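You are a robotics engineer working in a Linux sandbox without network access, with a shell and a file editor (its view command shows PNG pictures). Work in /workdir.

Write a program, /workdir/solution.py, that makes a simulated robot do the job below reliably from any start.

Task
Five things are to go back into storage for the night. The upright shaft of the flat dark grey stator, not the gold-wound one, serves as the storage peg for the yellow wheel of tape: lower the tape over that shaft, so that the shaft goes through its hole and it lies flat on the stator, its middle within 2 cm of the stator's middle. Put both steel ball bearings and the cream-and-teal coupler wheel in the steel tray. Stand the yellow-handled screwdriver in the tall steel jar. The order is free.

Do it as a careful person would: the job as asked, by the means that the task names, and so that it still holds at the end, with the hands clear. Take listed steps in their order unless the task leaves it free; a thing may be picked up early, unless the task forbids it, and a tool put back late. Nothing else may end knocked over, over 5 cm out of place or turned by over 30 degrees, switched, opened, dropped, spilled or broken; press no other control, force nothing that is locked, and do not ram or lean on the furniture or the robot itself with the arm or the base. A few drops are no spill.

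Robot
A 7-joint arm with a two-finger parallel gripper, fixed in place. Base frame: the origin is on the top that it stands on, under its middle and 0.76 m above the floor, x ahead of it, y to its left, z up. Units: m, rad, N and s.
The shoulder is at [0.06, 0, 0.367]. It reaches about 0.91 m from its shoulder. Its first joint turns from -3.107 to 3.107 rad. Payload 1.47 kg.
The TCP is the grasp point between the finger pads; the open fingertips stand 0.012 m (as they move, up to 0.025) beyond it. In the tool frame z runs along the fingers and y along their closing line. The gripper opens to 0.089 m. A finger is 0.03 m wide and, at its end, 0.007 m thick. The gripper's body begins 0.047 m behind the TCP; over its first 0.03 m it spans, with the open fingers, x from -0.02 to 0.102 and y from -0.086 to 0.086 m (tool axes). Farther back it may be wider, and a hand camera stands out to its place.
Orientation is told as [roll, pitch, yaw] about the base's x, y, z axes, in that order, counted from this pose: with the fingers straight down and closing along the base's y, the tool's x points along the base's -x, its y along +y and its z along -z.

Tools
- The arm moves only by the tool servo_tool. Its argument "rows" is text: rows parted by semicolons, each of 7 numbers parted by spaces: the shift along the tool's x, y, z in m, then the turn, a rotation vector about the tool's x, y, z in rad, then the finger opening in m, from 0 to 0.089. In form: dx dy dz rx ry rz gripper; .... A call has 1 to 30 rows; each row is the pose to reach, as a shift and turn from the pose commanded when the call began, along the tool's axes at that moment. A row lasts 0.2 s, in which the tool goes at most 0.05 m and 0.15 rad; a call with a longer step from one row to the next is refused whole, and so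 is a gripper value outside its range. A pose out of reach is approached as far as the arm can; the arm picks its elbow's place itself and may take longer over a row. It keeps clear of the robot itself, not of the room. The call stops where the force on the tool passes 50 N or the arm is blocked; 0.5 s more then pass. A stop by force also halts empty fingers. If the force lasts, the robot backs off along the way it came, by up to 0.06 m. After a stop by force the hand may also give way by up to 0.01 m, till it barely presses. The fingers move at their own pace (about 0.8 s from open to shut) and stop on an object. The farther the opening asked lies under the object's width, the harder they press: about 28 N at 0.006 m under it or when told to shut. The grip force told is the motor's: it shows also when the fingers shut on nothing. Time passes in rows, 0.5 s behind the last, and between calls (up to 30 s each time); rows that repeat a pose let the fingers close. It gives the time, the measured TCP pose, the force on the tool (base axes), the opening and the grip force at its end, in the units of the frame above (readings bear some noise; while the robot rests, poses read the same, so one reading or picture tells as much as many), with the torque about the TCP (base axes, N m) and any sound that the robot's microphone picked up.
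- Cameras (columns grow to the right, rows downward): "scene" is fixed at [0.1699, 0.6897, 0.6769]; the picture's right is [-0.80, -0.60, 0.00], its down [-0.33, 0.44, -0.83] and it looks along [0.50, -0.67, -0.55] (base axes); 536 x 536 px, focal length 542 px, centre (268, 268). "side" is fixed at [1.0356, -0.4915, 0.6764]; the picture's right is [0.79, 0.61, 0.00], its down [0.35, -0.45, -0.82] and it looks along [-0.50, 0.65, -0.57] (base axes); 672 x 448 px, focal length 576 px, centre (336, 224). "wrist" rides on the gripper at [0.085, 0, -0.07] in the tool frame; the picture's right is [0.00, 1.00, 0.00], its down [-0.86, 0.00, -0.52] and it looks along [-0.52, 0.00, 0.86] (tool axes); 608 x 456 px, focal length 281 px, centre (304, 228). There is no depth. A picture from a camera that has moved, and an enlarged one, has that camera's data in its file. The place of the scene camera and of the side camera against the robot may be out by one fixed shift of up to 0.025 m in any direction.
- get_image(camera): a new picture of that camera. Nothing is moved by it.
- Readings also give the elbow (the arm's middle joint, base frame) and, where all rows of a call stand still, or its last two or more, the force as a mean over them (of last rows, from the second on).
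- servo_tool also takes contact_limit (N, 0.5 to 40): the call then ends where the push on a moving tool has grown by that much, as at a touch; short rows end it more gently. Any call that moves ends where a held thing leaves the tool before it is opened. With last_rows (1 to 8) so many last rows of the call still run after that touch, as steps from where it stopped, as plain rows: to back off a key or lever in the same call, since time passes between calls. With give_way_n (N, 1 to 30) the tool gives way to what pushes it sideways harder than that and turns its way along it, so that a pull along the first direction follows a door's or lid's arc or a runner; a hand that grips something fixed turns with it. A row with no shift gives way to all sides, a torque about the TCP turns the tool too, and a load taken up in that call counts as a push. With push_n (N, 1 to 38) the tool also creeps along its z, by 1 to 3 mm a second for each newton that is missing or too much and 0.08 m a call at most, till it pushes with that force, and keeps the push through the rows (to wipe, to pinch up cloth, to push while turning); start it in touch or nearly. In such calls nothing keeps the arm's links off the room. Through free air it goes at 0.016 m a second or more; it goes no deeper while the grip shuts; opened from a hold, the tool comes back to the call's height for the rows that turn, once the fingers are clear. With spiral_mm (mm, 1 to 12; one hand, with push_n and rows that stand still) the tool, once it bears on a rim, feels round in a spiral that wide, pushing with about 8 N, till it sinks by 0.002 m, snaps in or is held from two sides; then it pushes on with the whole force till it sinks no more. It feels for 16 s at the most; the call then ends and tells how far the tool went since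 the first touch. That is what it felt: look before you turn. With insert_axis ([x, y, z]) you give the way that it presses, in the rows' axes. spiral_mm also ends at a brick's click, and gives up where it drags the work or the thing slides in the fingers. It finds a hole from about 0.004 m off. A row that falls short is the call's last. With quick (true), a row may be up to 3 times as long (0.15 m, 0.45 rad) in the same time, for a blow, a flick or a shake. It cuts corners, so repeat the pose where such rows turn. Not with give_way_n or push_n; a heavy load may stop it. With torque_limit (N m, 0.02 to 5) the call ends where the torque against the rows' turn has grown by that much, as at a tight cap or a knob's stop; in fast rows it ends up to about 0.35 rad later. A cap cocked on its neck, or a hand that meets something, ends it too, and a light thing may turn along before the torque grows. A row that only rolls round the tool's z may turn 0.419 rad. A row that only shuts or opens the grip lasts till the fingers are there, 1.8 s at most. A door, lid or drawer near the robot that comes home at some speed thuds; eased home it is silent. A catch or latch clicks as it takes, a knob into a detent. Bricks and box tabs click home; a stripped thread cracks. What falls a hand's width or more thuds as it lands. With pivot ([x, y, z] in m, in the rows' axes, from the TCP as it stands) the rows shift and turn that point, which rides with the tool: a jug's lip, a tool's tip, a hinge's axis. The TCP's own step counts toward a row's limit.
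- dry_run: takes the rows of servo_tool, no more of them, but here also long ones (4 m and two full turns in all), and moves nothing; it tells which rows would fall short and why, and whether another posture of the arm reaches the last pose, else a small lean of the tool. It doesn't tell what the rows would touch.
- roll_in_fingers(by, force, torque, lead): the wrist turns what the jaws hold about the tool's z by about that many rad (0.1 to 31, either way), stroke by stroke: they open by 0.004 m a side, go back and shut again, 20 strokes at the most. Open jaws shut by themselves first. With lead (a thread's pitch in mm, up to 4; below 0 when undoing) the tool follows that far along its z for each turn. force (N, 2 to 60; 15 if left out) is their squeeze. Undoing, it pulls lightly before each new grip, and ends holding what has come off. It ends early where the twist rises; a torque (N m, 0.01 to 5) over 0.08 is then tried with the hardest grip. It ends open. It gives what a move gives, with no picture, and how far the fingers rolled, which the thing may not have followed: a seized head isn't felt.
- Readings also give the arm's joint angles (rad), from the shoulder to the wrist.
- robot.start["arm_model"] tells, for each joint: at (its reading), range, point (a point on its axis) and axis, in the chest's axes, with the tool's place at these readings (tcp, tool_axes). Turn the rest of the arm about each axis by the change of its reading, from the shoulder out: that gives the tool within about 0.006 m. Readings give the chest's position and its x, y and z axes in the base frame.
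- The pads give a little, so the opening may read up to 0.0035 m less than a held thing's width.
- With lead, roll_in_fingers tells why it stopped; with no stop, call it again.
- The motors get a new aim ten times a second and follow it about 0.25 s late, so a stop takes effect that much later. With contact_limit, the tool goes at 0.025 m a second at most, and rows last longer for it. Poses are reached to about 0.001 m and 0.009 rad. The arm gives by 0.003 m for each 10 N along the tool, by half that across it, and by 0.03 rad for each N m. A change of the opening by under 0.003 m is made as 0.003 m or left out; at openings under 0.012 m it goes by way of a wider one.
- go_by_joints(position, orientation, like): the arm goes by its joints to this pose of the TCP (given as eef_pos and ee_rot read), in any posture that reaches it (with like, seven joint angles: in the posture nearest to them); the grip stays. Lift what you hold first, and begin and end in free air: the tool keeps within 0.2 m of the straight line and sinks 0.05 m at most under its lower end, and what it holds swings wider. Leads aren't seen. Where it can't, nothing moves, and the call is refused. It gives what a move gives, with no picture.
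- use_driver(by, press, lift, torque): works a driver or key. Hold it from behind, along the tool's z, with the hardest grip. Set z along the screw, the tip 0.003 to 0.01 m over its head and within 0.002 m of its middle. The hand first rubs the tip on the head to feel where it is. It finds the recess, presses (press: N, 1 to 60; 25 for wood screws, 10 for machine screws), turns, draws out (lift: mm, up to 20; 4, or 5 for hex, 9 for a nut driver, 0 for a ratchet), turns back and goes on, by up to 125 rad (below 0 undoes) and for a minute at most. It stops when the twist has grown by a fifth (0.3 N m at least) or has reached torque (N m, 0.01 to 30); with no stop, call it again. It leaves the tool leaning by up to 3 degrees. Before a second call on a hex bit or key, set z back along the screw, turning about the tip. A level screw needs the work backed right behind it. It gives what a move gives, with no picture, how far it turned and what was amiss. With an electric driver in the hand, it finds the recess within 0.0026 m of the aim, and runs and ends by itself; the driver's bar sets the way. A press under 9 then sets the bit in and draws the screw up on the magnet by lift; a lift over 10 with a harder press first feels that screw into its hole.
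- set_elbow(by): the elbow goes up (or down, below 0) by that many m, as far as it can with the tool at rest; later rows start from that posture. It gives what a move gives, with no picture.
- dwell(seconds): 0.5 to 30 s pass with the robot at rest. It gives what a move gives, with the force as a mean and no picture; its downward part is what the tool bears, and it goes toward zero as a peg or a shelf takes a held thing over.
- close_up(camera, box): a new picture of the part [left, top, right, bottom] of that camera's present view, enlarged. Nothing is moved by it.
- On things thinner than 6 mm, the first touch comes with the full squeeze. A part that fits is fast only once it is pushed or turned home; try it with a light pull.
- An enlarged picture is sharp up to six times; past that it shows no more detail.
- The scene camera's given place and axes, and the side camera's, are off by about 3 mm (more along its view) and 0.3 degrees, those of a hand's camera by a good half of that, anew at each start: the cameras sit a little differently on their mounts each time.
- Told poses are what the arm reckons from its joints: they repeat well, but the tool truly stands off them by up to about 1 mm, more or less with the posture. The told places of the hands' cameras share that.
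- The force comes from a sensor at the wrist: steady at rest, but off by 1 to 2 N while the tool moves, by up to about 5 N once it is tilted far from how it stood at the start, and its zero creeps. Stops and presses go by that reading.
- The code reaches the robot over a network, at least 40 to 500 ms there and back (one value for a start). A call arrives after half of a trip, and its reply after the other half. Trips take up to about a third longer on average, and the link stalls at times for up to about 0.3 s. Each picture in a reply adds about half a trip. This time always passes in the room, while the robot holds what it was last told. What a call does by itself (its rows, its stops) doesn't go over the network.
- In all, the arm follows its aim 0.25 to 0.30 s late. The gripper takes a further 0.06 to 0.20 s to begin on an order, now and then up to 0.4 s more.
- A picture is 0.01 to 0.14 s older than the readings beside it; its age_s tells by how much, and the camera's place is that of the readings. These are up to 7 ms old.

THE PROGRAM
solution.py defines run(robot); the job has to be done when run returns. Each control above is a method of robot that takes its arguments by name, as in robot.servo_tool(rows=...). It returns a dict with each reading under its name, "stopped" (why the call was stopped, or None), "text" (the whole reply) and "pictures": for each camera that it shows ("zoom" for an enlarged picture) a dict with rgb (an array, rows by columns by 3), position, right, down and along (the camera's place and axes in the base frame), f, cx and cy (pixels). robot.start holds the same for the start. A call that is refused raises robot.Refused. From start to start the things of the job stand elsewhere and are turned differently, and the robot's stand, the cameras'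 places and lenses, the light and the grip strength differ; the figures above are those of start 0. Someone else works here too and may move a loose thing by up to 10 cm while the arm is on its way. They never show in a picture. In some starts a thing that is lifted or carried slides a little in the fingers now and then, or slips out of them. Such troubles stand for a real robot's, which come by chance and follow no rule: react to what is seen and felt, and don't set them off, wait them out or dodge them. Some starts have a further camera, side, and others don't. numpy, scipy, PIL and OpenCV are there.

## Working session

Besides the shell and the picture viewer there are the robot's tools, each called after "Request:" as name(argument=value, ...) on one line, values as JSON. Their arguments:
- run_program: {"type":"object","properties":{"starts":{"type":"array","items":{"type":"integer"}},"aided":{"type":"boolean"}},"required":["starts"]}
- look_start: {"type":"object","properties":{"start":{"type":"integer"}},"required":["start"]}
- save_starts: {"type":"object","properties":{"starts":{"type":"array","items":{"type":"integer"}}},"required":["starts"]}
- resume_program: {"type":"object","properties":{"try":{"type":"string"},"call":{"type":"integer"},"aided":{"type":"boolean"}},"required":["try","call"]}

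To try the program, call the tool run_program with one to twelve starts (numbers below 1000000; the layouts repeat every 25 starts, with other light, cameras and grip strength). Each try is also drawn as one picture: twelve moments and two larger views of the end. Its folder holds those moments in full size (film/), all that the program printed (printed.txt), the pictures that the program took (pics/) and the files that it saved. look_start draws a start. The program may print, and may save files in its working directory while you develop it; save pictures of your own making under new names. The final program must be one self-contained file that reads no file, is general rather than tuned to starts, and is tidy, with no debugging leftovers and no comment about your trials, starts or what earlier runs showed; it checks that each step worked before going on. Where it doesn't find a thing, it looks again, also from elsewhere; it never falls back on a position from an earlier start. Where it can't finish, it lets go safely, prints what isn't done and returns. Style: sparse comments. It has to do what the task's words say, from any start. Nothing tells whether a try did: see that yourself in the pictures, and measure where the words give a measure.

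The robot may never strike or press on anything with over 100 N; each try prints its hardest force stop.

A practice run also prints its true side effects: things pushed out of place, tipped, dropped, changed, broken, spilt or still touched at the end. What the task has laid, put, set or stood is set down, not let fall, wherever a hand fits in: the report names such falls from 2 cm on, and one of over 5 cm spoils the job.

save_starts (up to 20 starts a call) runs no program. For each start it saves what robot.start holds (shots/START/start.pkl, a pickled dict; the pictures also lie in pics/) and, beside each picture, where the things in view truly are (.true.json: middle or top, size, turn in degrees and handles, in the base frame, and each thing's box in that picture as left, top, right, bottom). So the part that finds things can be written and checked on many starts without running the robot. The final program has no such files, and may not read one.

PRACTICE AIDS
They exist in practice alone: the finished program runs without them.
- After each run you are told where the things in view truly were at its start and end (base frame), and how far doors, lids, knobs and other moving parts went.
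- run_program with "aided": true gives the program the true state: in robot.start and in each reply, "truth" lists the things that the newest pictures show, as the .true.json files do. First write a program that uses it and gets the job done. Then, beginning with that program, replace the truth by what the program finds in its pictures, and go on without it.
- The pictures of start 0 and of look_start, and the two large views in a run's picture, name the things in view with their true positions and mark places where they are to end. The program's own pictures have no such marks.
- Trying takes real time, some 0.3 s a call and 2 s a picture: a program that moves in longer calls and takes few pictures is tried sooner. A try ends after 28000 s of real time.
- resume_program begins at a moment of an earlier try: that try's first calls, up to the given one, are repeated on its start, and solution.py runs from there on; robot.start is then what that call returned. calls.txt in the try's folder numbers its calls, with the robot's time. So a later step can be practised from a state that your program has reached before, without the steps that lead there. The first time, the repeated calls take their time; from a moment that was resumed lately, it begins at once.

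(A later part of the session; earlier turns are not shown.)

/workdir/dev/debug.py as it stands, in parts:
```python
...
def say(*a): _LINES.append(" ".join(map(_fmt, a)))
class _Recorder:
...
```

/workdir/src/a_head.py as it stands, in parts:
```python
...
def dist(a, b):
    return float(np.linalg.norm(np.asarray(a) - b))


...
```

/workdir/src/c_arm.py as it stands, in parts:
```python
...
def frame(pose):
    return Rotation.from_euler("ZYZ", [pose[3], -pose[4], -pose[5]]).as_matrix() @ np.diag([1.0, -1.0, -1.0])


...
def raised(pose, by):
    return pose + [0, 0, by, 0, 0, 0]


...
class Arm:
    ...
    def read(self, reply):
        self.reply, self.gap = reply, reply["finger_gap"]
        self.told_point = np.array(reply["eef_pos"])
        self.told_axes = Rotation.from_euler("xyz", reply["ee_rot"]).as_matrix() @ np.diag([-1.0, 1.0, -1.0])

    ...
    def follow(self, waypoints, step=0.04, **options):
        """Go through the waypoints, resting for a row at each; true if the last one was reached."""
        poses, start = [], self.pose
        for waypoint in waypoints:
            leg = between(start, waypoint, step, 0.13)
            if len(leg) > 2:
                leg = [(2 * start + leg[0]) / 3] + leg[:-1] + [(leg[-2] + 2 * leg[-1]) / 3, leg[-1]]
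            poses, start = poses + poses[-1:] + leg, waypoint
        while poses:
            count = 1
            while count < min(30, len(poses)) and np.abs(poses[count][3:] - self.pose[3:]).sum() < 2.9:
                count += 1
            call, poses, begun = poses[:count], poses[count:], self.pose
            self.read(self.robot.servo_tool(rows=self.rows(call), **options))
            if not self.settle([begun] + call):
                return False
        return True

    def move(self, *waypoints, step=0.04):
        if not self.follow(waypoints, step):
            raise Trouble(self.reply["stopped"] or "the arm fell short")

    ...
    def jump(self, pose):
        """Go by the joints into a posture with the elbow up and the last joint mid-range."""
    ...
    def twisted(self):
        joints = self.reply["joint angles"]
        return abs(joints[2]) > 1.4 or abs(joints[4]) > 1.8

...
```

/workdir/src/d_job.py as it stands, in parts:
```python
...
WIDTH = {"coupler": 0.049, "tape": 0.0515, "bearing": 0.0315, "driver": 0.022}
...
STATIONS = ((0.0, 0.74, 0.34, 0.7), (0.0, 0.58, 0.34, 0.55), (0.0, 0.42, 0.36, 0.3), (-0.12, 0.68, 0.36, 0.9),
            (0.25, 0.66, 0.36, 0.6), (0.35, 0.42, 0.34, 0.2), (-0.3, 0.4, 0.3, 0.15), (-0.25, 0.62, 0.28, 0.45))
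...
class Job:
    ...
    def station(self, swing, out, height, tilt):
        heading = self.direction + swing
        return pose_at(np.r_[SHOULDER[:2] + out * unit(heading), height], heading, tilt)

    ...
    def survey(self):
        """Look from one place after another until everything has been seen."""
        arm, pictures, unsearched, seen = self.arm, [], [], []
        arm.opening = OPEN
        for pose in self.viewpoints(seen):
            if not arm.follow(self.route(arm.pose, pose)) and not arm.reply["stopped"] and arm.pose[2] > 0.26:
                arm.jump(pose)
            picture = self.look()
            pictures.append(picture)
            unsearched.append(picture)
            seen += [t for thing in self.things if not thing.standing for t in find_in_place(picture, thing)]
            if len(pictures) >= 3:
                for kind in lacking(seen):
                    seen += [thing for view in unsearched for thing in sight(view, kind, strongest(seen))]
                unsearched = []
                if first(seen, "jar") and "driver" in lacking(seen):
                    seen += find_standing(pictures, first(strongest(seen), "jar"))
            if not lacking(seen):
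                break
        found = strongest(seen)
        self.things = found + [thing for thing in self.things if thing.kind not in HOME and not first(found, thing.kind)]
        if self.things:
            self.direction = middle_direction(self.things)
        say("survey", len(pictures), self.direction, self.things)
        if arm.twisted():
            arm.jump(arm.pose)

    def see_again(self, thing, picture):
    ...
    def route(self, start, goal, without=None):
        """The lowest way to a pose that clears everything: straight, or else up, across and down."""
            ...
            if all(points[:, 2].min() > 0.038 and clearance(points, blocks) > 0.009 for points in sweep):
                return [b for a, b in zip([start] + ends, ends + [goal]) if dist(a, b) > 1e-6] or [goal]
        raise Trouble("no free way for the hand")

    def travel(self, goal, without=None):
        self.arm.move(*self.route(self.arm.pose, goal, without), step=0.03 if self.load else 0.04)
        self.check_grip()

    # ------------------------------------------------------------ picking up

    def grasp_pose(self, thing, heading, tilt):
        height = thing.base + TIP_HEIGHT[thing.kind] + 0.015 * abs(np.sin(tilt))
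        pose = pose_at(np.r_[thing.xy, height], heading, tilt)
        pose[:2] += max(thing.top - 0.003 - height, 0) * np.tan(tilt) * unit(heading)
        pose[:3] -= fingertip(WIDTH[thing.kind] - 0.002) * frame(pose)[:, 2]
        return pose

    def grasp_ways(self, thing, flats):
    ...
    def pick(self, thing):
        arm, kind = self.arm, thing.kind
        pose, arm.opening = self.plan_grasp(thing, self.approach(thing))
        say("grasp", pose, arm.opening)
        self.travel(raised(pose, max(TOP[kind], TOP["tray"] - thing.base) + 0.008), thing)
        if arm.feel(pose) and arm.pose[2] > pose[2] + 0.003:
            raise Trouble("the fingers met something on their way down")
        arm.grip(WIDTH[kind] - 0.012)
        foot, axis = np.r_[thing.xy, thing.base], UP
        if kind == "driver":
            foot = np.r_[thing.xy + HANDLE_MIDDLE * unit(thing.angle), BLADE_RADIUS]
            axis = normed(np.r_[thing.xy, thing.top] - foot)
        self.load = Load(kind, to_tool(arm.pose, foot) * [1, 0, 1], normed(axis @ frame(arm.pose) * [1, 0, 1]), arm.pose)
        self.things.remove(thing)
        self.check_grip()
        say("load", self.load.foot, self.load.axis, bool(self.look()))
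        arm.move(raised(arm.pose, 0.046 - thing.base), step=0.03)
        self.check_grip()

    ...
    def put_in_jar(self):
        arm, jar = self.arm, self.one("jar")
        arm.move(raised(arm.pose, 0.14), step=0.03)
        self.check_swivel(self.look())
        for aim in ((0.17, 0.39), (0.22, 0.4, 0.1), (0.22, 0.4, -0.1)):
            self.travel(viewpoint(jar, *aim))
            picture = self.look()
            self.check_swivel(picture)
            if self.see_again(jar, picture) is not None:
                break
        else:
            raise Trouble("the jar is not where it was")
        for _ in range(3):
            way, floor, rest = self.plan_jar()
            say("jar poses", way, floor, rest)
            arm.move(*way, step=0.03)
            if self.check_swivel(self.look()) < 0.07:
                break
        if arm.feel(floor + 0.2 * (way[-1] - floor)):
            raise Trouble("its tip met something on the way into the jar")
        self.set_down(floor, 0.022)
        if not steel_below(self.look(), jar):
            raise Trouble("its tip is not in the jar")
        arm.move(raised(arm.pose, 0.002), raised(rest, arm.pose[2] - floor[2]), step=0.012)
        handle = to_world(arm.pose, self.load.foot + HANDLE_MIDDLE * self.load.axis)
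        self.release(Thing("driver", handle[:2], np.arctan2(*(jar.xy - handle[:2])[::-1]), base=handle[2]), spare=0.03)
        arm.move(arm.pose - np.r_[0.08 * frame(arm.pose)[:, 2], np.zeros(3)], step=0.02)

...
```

View /workdir/v/a.png

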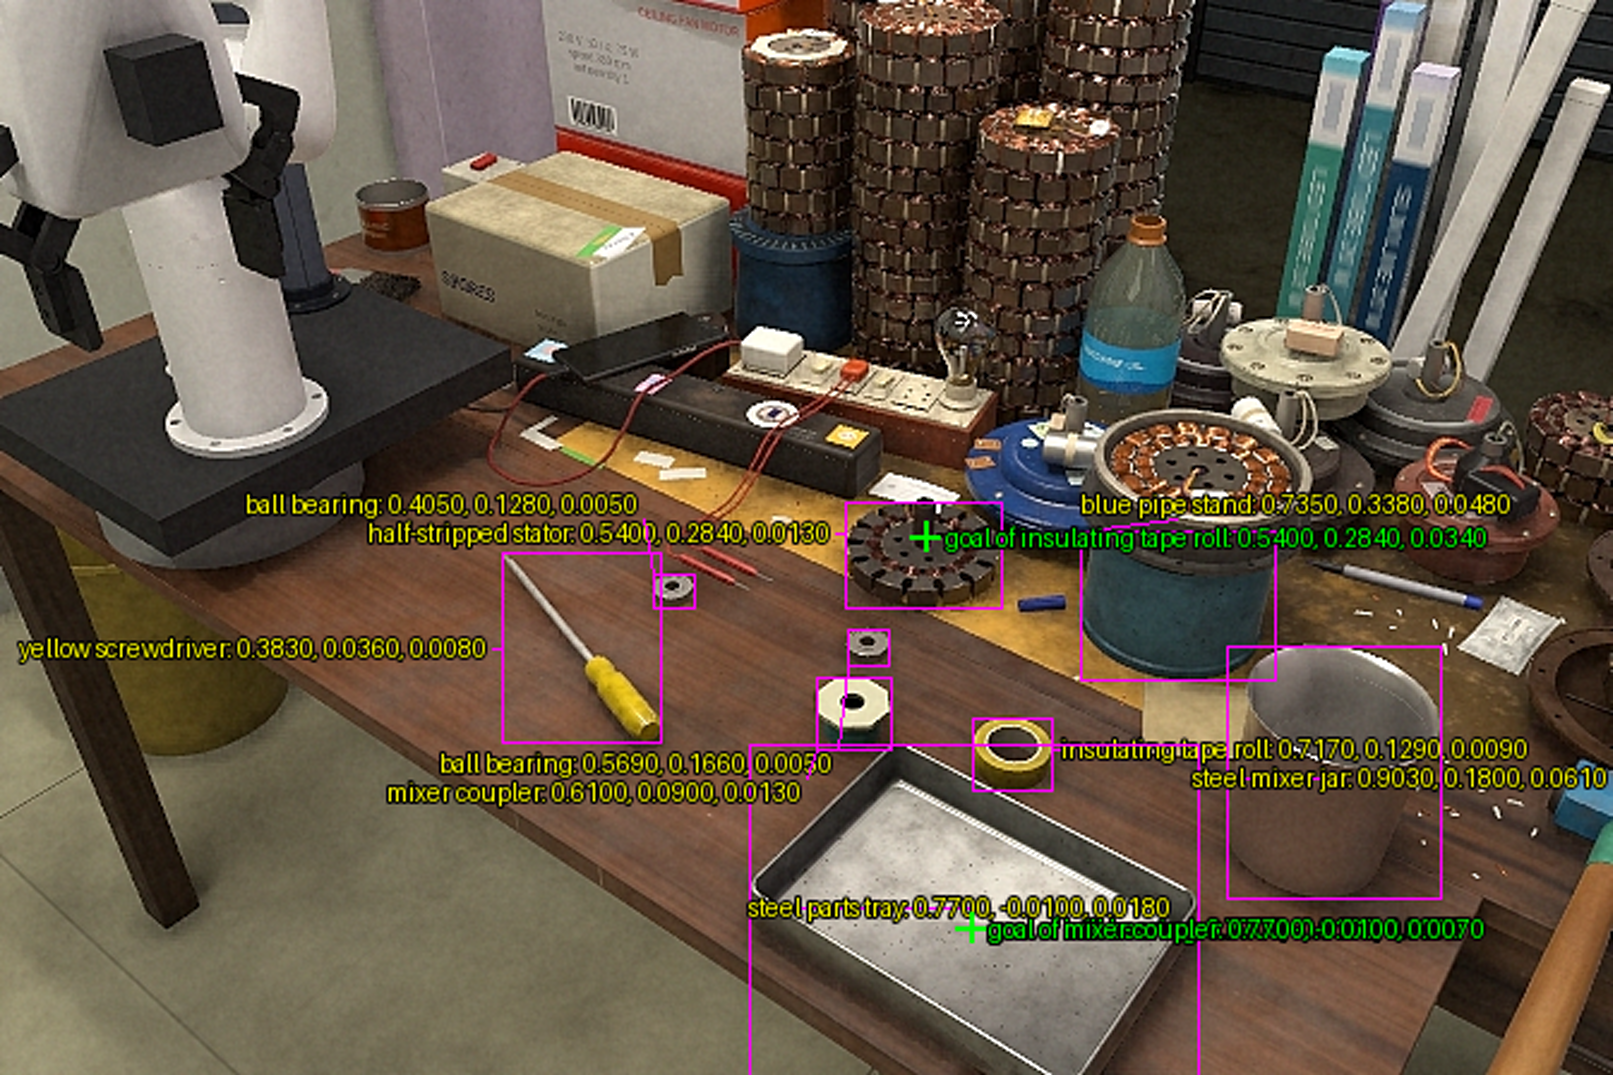

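```bash
cd /workdir; for d in runs/01[34]_*; do echo -n "$(grep -c go_by $d/log.txt) "; done; echo; python3 - <<'EOF'
p='src/d_job.py'; s=open(p).read()
def rep(a,b):
    global s
    assert s.count(a)==1,(s.count(a),a)
    s=s.replace(a,b)
rep('''        arm.move(raised(arm.pose, 0.14), step=0.03)
''','')
rep('''        arm.move(raised(arm.pose, 0.046 - thing.base), step=0.03)
''','''        arm.move(raised(arm.pose, 0.105 if kind == "driver" else 0.046 - thing.base), step=0.03)
''')
rep('''        if arm.twisted():
            arm.jump(arm.pose)
''','''        if arm.twisted():
            self.untwist()
''')
rep('''            if not arm.follow(self.route(arm.pose, pose)) and not arm.reply["stopped"] and arm.pose[2] > 0.26:
                arm.jump(pose)
''','''            if not arm.follow(self.route(arm.pose, pose)) and arm.twisted():
                self.untwist()
                arm.follow(self.route(arm.pose, pose))
''')
rep('''    # ------------------------------------------------------------ picking up
''','''    def untwist(self):
        """Renew the arm's posture, high over the middle of the bench where the hand may swing."""
        pose = self.station(*STATIONS[1])
        self.arm.follow(self.route(self.arm.pose, pose))
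        if dist(self.arm.pose[:3], pose[:3]) < 0.06:
            self.arm.jump(pose)

    # ------------------------------------------------------------ picking up
''')
open(p,'w').write(s)
p='src/c_arm.py'; s=open(p).read()
rep('''        poses, start = [], self.pose
        for waypoint''','''        start = self.pose
        poses = [] if np.allclose(self.axes, frame(start), atol=0.01) else [start]
        for waypoint''')
open(p,'w').write(s)
EOF
cat > dev/sab.py <<'EOF'


# ---- development only: forced drops
_plain_getattr = _Recorder.__getattr__
def _sab_getattr(s, name):
    call = _plain_getattr(s, name)
    if name != "servo_tool": return call
    def wrapped(**kw):
        d = s.__dict__
        if "dice" not in d:
            d["dice"] = np.random.default_rng(int(abs(sum(np.asarray(s.start["pictures"]["scene"]["position"]))) * 1e6)); d["drops"] = Counter()
        rows = [r.split() for r in kw["rows"].split(";")]
        gap = s.last["finger_gap"]
        kind = min(WIDTH, key=lambda k: abs(WIDTH[k] - 0.012 - float(rows[0][6])))
        if s.last["gripper_force"] > 10 and "contact_limit" not in kw and len(rows) >= 6 and d["drops"][kind] < DROPS.get(kind, 0) and d["dice"].random() < min(0.9, len(rows) / 28):
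            d["drops"][kind] += 1
            k = int(d["dice"].integers(1, len(rows) - 2))
            for r in rows[k:k + 3]: r[6] = "%.4f" % (gap + 0.005)
            kw["rows"] = "; ".join(" ".join(r) for r in rows)
            say("TROUBLE forced", kind, k, len(rows))
        return call(**kw)
    return wrapped
_Recorder.__getattr__ = _sab_getattr
DROPS = {"bearing": 2, "coupler": 1, "tape": 1, "driver": 1}
EOF
cat > dev/build.sh <<'EOF'
#!/bin/bash
cd /workdir
cat src/a_head.py src/b_see.py src/c_arm.py src/d_job.py > solution.py
if [ "$1" = final ]; then sed -i -E '/^\s*say\(/d' solution.py; else cat dev/debug.py >> solution.py; fi
if [ "$1" = sab ]; then cat dev/sab.py >> solution.py; fi
python3 -c "import solution" && rm -rf __pycache__
EOF
dev/build.sh sab
```

```text
1 1 2 1 1 2 1 1 2 1 1 1 1 
```

Request:
run_program(starts=[25,28,29,30,31,33], aided=true)

```text
start 25: the program ran to its end; ended at 340 s after 155 calls; force stops 0; side effects: none; picture: runs/015_start25/film.png
truly, at the start (base frame, m): insulating tape roll middle [0.717, 0.129, 0.009], turned -71.0 degrees; half-stripped stator middle [0.54, 0.284, 0.013], turned 8.0 degrees; ball bearing middle [0.569, 0.166, 0.005], turned -114.0 degrees; steel parts tray middle [0.77, -0.01, 0.018], turned 90.0 degrees; ball bearing middle [0.405, 0.128, 0.005], turned -16.0 degrees; mixer coupler middle [0.61, 0.09, 0.013], turned -118.0 degrees; yellow screwdriver middle [0.383, 0.036, 0.008], turned 70.0 degrees; steel mixer jar middle [0.903, 0.18, 0.061], turned 6.0 degrees; blue pipe stand middle [0.735, 0.338, 0.048], turned 0.0 degrees
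truly, at the end (base frame, m): insulating tape roll middle [0.541, 0.284, 0.034], turned -75.0 degrees; half-stripped stator middle [0.54, 0.284, 0.013], turned 8.0 degrees; ball bearing middle [0.759, -0.031, 0.009], turned -135.0 degrees; steel parts tray middle [0.77, -0.01, 0.018], turned 90.0 degrees; ball bearing middle [0.719, 0.005, 0.009], turned -19.0 degrees; mixer coupler middle [0.816, 0.013, 0.017], turned -112.0 degrees; yellow screwdriver middle [0.892, 0.14, 0.113], turned 124.0 degrees; steel mixer jar middle [0.903, 0.18, 0.061], turned 6.0 degrees; blue pipe stand middle [0.735, 0.338, 0.048], turned 0.0 degrees; 128 mm rewound stator middle [0.735, 0.344, 0.131], turned 0.0 degrees; rotor shell middle [0.735, 0.344, 0.12], turned 0.0 degrees; blue motor shaft middle [0.599, 0.415, 0.077], turned to -0.0 degrees (shut 0.0, open 360.0); 124 mm rewound stator middle [0.465, 0.576, 0.263], turned 0.0 degrees; stator shaft middle [0.54, 0.284, 0.046], slid to -0.0 (shut 0.0, open 0.01); split pin packet middle [0.45, 0.574, 0.278], turned 20.0 degrees; 124 mm burnt stator middle [0.464, 0.576, 0.237], turned -17.0 degrees
truly, parts that move: stator shaft slides from 0 (shut) to 10 (open) mm: 0 at the start, 0 to 0 on the way, -0 at the end; blue motor shaft turns from 0 (shut) to 360 (open) degrees: -0 at the start, -0 to -0 on the way, -0 at the end; brown motor shaft turns from 0 (shut) to 360 (open) degrees: -0 at the start, -0 to -0 on the way, -0 at the end
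TROUBLE bearing stopped in row 7: the held thing left the tool; the commanded pose is now the measured one True
TROUBLE forced driver 11 16
TROUBLE driver stopped in row 6: the held thing left the tool; the commanded pose is now the measured one True

start 28: the program ran to its end; ended at 532 s after 290 calls; force stops 0; side effects: screwdriver was dropped, not set down; picture: runs/015_start28/film.png
truly, at the start (base frame, m): insulating tape roll middle [0.624, 0.155, 0.009], turned -84.0 degrees; half-stripped stator middle [0.49, 0.284, 0.013], turned 8.0 degrees; ball bearing middle [0.622, 0.234, 0.005], turned -167.0 degrees; steel parts tray middle [0.72, -0.01, 0.018], turned 90.0 degrees; ball bearing middle [0.498, 0.173, 0.005], turned 172.0 degrees; mixer coupler middle [0.561, 0.052, 0.013], turned 49.0 degrees; yellow screwdriver middle [0.333, 0.036, 0.008], turned 70.0 degrees; steel mixer jar middle [0.863, 0.151, 0.061], turned -160.0 degrees; blue pipe stand middle [0.685, 0.338, 0.048], turned 0.0 degrees
truly, at the end (base frame, m): insulating tape roll middle [0.491, 0.284, 0.034], turned -72.0 degrees; half-stripped stator middle [0.49, 0.284, 0.013], turned 8.0 degrees; ball bearing middle [0.661, 0.141, 0.016], turned -120.0 degrees; steel parts tray middle [0.72, -0.011, 0.018], turned 90.0 degrees; ball bearing middle [0.665, -0.009, 0.009], turned 178.0 degrees; mixer coupler middle [0.741, -0.009, 0.017], turned 49.0 degrees; yellow screwdriver middle [0.733, 0.093, 0.008], turned 88.0 degrees; steel mixer jar middle [0.865, 0.153, 0.061], turned -159.0 degrees; blue pipe stand middle [0.685, 0.338, 0.048], turned 0.0 degrees; 128 mm rewound stator middle [0.685, 0.344, 0.131], turned 0.0 degrees; rotor shell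 middle [0.685, 0.344, 0.12], turned 0.0 degrees; corrugated card pad middle [0.756, 0.246, 0.002], turned 0.0 degrees; marker cap middle [0.598, 0.291, 0.006], turned -45.0 degrees; stator shaft middle [0.49, 0.284, 0.046], slid to 0.0 (shut 0.0, open 0.01); test probe middle [0.366, 0.168, 0.003], turned 90.0 degrees
truly, parts that move: stator shaft slides from 0 (shut) to 10 (open) mm: 0 at the start, 0 to 0 on the way, 0 at the end; blue motor shaft turns from 0 (shut) to 360 (open) degrees: -0 at the start, -0 to -0 on the way, -0 at the end; brown motor shaft turns from 0 (shut) to 360 (open) degrees: -0 at the start, -0 to -0 on the way, -0 at the end
Not done: a ball bearing was not seen at its place at the tray.
Not done: the screwdriver was not seen at its place at the jar.
TROUBLE forced bearing 4 10
TROUBLE bearing it is not in the fingers True
TROUBLE forced driver 11 15
TROUBLE driver it is not in the fingers True
TROUBLE driver there is no room to grip it True
TROUBLE driver there is no room to grip it True
TROUBLE driver there is no room to grip it True
TROUBLE driver there is no room to grip it True
TROUBLE driver there is no room to grip it True

start 29: the program ran to its end; ended at 319 s after 172 calls; force stops 0; side effects: screwdriver was dropped, not set down; mixer coupler was let fall 3 cm into its place; picture: runs/015_start29/film.png
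truly, at the start (base frame, m): insulating tape roll middle [0.643, 0.187, 0.009], turned -1.0 degrees; half-stripped stator middle [0.49, 0.284, 0.013], turned 8.0 degrees; ball bearing middle [0.606, 0.062, 0.005], turned 65.0 degrees; steel parts tray middle [0.781, -0.011, 0.018], turned 89.0 degrees; ball bearing middle [0.402, 0.129, 0.005], turned 40.0 degrees; mixer coupler middle [0.585, -0.064, 0.013], turned -6.0 degrees; yellow screwdriver middle [0.333, 0.036, 0.008], turned 70.0 degrees; steel mixer jar middle [0.868, 0.17, 0.061], turned -127.0 degrees; blue pipe stand middle [0.726, 0.356, 0.048], turned -82.0 degrees
truly, at the end (base frame, m): insulating tape roll middle [0.493, 0.284, 0.034], turned -46.0 degrees; half-stripped stator middle [0.49, 0.284, 0.013], turned 8.0 degrees; ball bearing middle [0.729, 0.004, 0.009], turned 59.0 degrees; steel parts tray middle [0.781, -0.011, 0.018], turned 89.0 degrees; ball bearing middle [0.742, -0.047, 0.009], turned 32.0 degrees; mixer coupler middle [0.709, -0.027, 0.017], turned 6.0 degrees; yellow screwdriver middle [0.592, 0.086, 0.008], turned 91.0 degrees; steel mixer jar middle [0.868, 0.17, 0.061], turned -127.0 degrees; blue pipe stand middle [0.726, 0.356, 0.048], turned -82.0 degrees; stator shaft middle [0.49, 0.284, 0.046], slid to 0.0 (shut 0.0, open 0.01); test probe middle [0.366, 0.168, 0.003], turned 90.0 degrees; test probe middle [0.373, 0.188, 0.003], turned 90.0 degrees; test lead middle [0.319, 0.298, 0.03]; test lead middle [0.31, 0.288, 0.028]; marker cap middle [0.598, 0.291, 0.006], turned -45.0 degrees; blue motor shaft middle [0.549, 0.415, 0.077], turned to -0.0 degrees (shut 0.0, open 360.0)
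truly, parts that move: stator shaft slides from 0 (shut) to 10 (open) mm: 0 at the start, 0 to 0 on the way, 0 at the end; blue motor shaft turns from 0 (shut) to 360 (open) degrees: -0 at the start, -0 to -0 on the way, -0 at the end
Not done: the screwdriver was not seen at its place at the jar.
TROUBLE bearing it is not in the fingers True
TROUBLE forced coupler 5 10
TROUBLE coupler it is not in the fingers True
TROUBLE forced tape 8 12
TROUBLE tape it is not in the fingers True
TROUBLE forced driver 9 16
TROUBLE driver it is not in the fingers True
TROUBLE driver there is no room to grip it True
TROUBLE driver there is no room to grip it True
TROUBLE driver there is no room to grip it True
TROUBLE driver there is no room to grip it True
TROUBLE driver there is no room to grip it True

start 30: the program ran to its end; ended at 261 s after 145 calls; force stops 0; side effects: ball bearing was let fall 4 cm into its place; ball bearing was let fall 3 cm into its place; picture: runs/015_start30/film.png
truly, at the start (base frame, m): insulating tape roll middle [0.521, 0.116, 0.009], turned -66.0 degrees; half-stripped stator middle [0.49, 0.284, 0.013], turned 8.0 degrees; ball bearing middle [0.642, 0.231, 0.005], turned 87.0 degrees; steel parts tray middle [0.72, -0.01, 0.018], turned 90.0 degrees; ball bearing middle [0.455, 0.145, 0.005], turned -8.0 degrees; mixer coupler middle [0.488, -0.081, 0.013], turned -47.0 degrees; yellow screwdriver middle [0.333, 0.036, 0.008], turned 70.0 degrees; steel mixer jar middle [0.845, 0.175, 0.061], turned -82.0 degrees; blue pipe stand middle [0.685, 0.338, 0.048], turned 0.0 degrees; test probe middle [0.366, 0.168, 0.003], turned 90.0 degrees; test lead middle [0.31, 0.288, 0.028]; test probe middle [0.373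, 0.188, 0.003], turned 90.0 degrees; test lead middle [0.319, 0.298, 0.03]; stator shaft middle [0.49, 0.284, 0.046], slid to 0.0 (shut 0.0, open 0.01); sound bar power key middle [0.223, 0.341, 0.05], slid to -0.0 (shut 0.0, open 0.002); slot paper offcut middle [0.241, 0.268, 0.0], its own corners [[0.23, 0.248, 0.0], [0.262, 0.276, 0.0], [0.251, 0.288, 0.0], [0.22, 0.26, 0.0]], 100% lying open
truly, at the end (base frame, m): insulating tape roll middle [0.491, 0.286, 0.034], turned -41.0 degrees; half-stripped stator middle [0.49, 0.284, 0.013], turned 8.0 degrees; ball bearing middle [0.662, 0.016, 0.009], turned 70.0 degrees; steel parts tray middle [0.72, -0.01, 0.018], turned 90.0 degrees; ball bearing middle [0.642, 0.043, 0.009], turned 8.0 degrees; mixer coupler middle [0.73, -0.016, 0.017], turned -41.0 degrees; yellow screwdriver middle [0.845, 0.135, 0.112], turned 116.0 degrees; steel mixer jar middle [0.845, 0.175, 0.061], turned -82.0 degrees; blue pipe stand middle [0.685, 0.338, 0.048], turned 0.0 degrees; stator shaft middle [0.49, 0.284, 0.046], slid to 0.0 (shut 0.0, open 0.01); test probe middle [0.366, 0.168, 0.003], turned 90.0 degrees; test probe middle [0.373, 0.188, 0.003], turned 90.0 degrees; 128 mm rewound stator middle [0.685, 0.344, 0.131], turned 0.0 degrees; test lead middle [0.319, 0.298, 0.03]; rotor shell middle [0.685, 0.344, 0.12], turned 0.0 degrees; test lead middle [0.31, 0.288, 0.028]
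truly, parts that move: stator shaft slides from 0 (shut) to 10 (open) mm: 0 at the start, 0 to 0 on the way, 0 at the end; sound bar power key slides from 0 (shut) to 2 (open) mm: -0 at the start, -0 to -0 on the way, -0 at the end; blue motor shaft turns from 0 (shut) to 360 (open) degrees: -0 at the start, -0 to -0 on the way, -0 at the end; brown motor shaft turns from 0 (shut) to 360 (open) degrees: -0 at the start, -0 to -0 on the way, -0 at the end
TROUBLE bearing it is not in the fingers True
TROUBLE forced bearing 6 9
TROUBLE bearing it is not in the fingers True
TROUBLE forced bearing 8 13
TROUBLE bearing it is not in the fingers True
TROUBLE forced driver 5 16
TROUBLE driver it is not in the fingers True

start 31: the program ran to its end; ended at 482 s after 286 calls; force stops 0; side effects: none; picture: runs/015_start31/film.png
truly, at the start (base frame, m): insulating tape roll middle [0.619, 0.151, 0.009], turned -9.0 degrees; half-stripped stator middle [0.54, 0.284, 0.013], turned 8.0 degrees; ball bearing middle [0.493, -0.071, 0.005], turned 132.0 degrees; steel parts tray middle [0.77, -0.01, 0.018], turned 90.0 degrees; ball bearing middle [0.591, -0.009, 0.005], turned -102.0 degrees; mixer coupler middle [0.563, 0.057, 0.013], turned 4.0 degrees; yellow screwdriver middle [0.383, 0.036, 0.008], turned 70.0 degrees; steel mixer jar middle [0.89, 0.18, 0.061], turned 12.0 degrees; blue pipe stand middle [0.735, 0.338, 0.048], turned 0.0 degrees; test probe middle [0.416, 0.168, 0.003], turned 90.0 degrees; test probe middle [0.423, 0.188, 0.003], turned 90.0 degrees; test lead middle [0.36, 0.288, 0.028]; test lead middle [0.369, 0.298, 0.03]; stator shaft middle [0.54, 0.284, 0.046], slid to 0.0 (shut 0.0, open 0.01)
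truly, at the end (base frame, m): insulating tape roll middle [0.542, 0.284, 0.034], turned -5.0 degrees; half-stripped stator middle [0.54, 0.284, 0.013], turned 8.0 degrees; ball bearing middle [0.785, 0.017, 0.009], turned 136.0 degrees; steel parts tray middle [0.77, -0.01, 0.018], turned 90.0 degrees; ball bearing middle [0.718, -0.009, 0.009], turned -96.0 degrees; mixer coupler middle [0.619, -0.007, 0.023], turned -60.0 degrees; yellow screwdriver middle [0.906, 0.041, 0.008], turned -145.0 degrees; steel mixer jar middle [0.89, 0.18, 0.061], turned 12.0 degrees; blue pipe stand middle [0.735, 0.338, 0.048], turned 0.0 degrees; 128 mm rewound stator middle [0.735, 0.344, 0.131], turned 0.0 degrees; rotor shell middle [0.735, 0.344, 0.12], turned 0.0 degrees; stator shaft middle [0.54, 0.284, 0.046], slid to 0.0 (shut 0.0, open 0.01); corrugated card pad middle [0.806, 0.246, 0.002], turned 0.0 degrees; marker cap middle [0.648, 0.291, 0.006], turned -45.0 degrees; test probe middle [0.416, 0.168, 0.003], turned 90.0 degrees; test probe middle [0.423, 0.188, 0.003], turned 90.0 degrees
truly, parts that move: stator shaft slides from 0 (shut) to 10 (open) mm: 0 at the start, 0 to 0 on the way, 0 at the end; blue motor shaft turns from 0 (shut) to 360 (open) degrees: -0 at the start, -0 to -0 on the way, -0 at the end; sound bar power key slides from 0 (shut) to 2 (open) mm: -0 at the start, -0 to -0 on the way, -0 at the end
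Not done: the coupler was not seen at its place at the tray.
Not done: the screwdriver was not seen at its place at the jar.
TROUBLE bearing stopped in row 2: the held thing left the tool; the commanded pose is now the measured one True
TROUBLE forced bearing 5 13
TROUBLE bearing it is not in the fingers True
TROUBLE forced coupler 6 16
TROUBLE coupler it is not in the fingers True
TROUBLE forced driver 4 9
TROUBLE driver it is not in the fingers True
TROUBLE driver there is no room to grip it True
TROUBLE driver there is no room to grip it True
TROUBLE driver there is no room to grip it True
TROUBLE driver there is no room to grip it True
TROUBLE driver there is no room to grip it True

start 33: the program ran to its end; ended at 544 s after 249 calls; force stops 0; side effects: none; picture: runs/015_start33/film.png
truly, at the start (base frame, m): insulating tape roll middle [0.609, -0.292, 0.009], turned -46.0 degrees; half-stripped stator middle [0.547, -0.145, 0.013], turned -37.0 degrees; ball bearing middle [0.353, -0.353, 0.005], turned -107.0 degrees; steel parts tray middle [0.468, -0.51, 0.018], turned 136.0 degrees; ball bearing middle [0.33, -0.447, 0.005], turned 3.0 degrees; mixer coupler middle [0.483, -0.268, 0.013], turned 47.0 degrees; yellow screwdriver middle [0.261, -0.21, 0.008], turned 25.0 degrees; steel mixer jar middle [0.588, -0.657, 0.061], turned -149.0 degrees; blue pipe stand middle [0.723, -0.245, 0.048], turned -45.0 degrees
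truly, at the end (base frame, m): insulating tape roll middle [0.545, -0.145, 0.034], turned -46.0 degrees; half-stripped stator middle [0.547, -0.145, 0.013], turned -37.0 degrees; ball bearing middle [0.412, -0.458, 0.04], turned -106.0 degrees; steel parts tray middle [0.469, -0.511, 0.018], turned 136.0 degrees; ball bearing middle [0.486, -0.457, 0.009], turned -2.0 degrees; mixer coupler middle [0.442, -0.536, 0.017], turned 41.0 degrees; yellow screwdriver middle [0.552, -0.677, 0.112], turned 106.0 degrees; steel mixer jar middle [0.588, -0.657, 0.061], turned -149.0 degrees; blue pipe stand middle [0.723, -0.245, 0.048], turned -45.0 degrees
truly, parts that move: stator shaft slides from 0 (shut) to 10 (open) mm: 0 at the start, 0 to 0 on the way, 0 at the end; blue motor shaft turns from 0 (shut) to 360 (open) degrees: -0 at the start, -0 to -0 on the way, -0 at the end; brown motor shaft turns from 0 (shut) to 360 (open) degrees: -0 at the start, -0 to -0 on the way, -0 at the end
Not done: a ball bearing was not seen at its place at the tray.
TROUBLE forced bearing 5 8
TROUBLE bearing it is not in the fingers True
TROUBLE bearing it is not where it was True
TROUBLE bearing it is not where it was True
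TROUBLE bearing it is not where it was True
TROUBLE forced coupler 4 12
TROUBLE coupler it is not in the fingers True
TROUBLE forced driver 2 6
TROUBLE driver it is not in the fingers True
TROUBLE driver stopped in row 4: the held thing left the tool; the commanded pose is now the measured one True
TROUBLE driver stopped in row 5: the held thing left the tool; the commanded pose is now the measured one True
TROUBLE bearing it is not where it was True
TROUBLE bearing it is not where it was True
```

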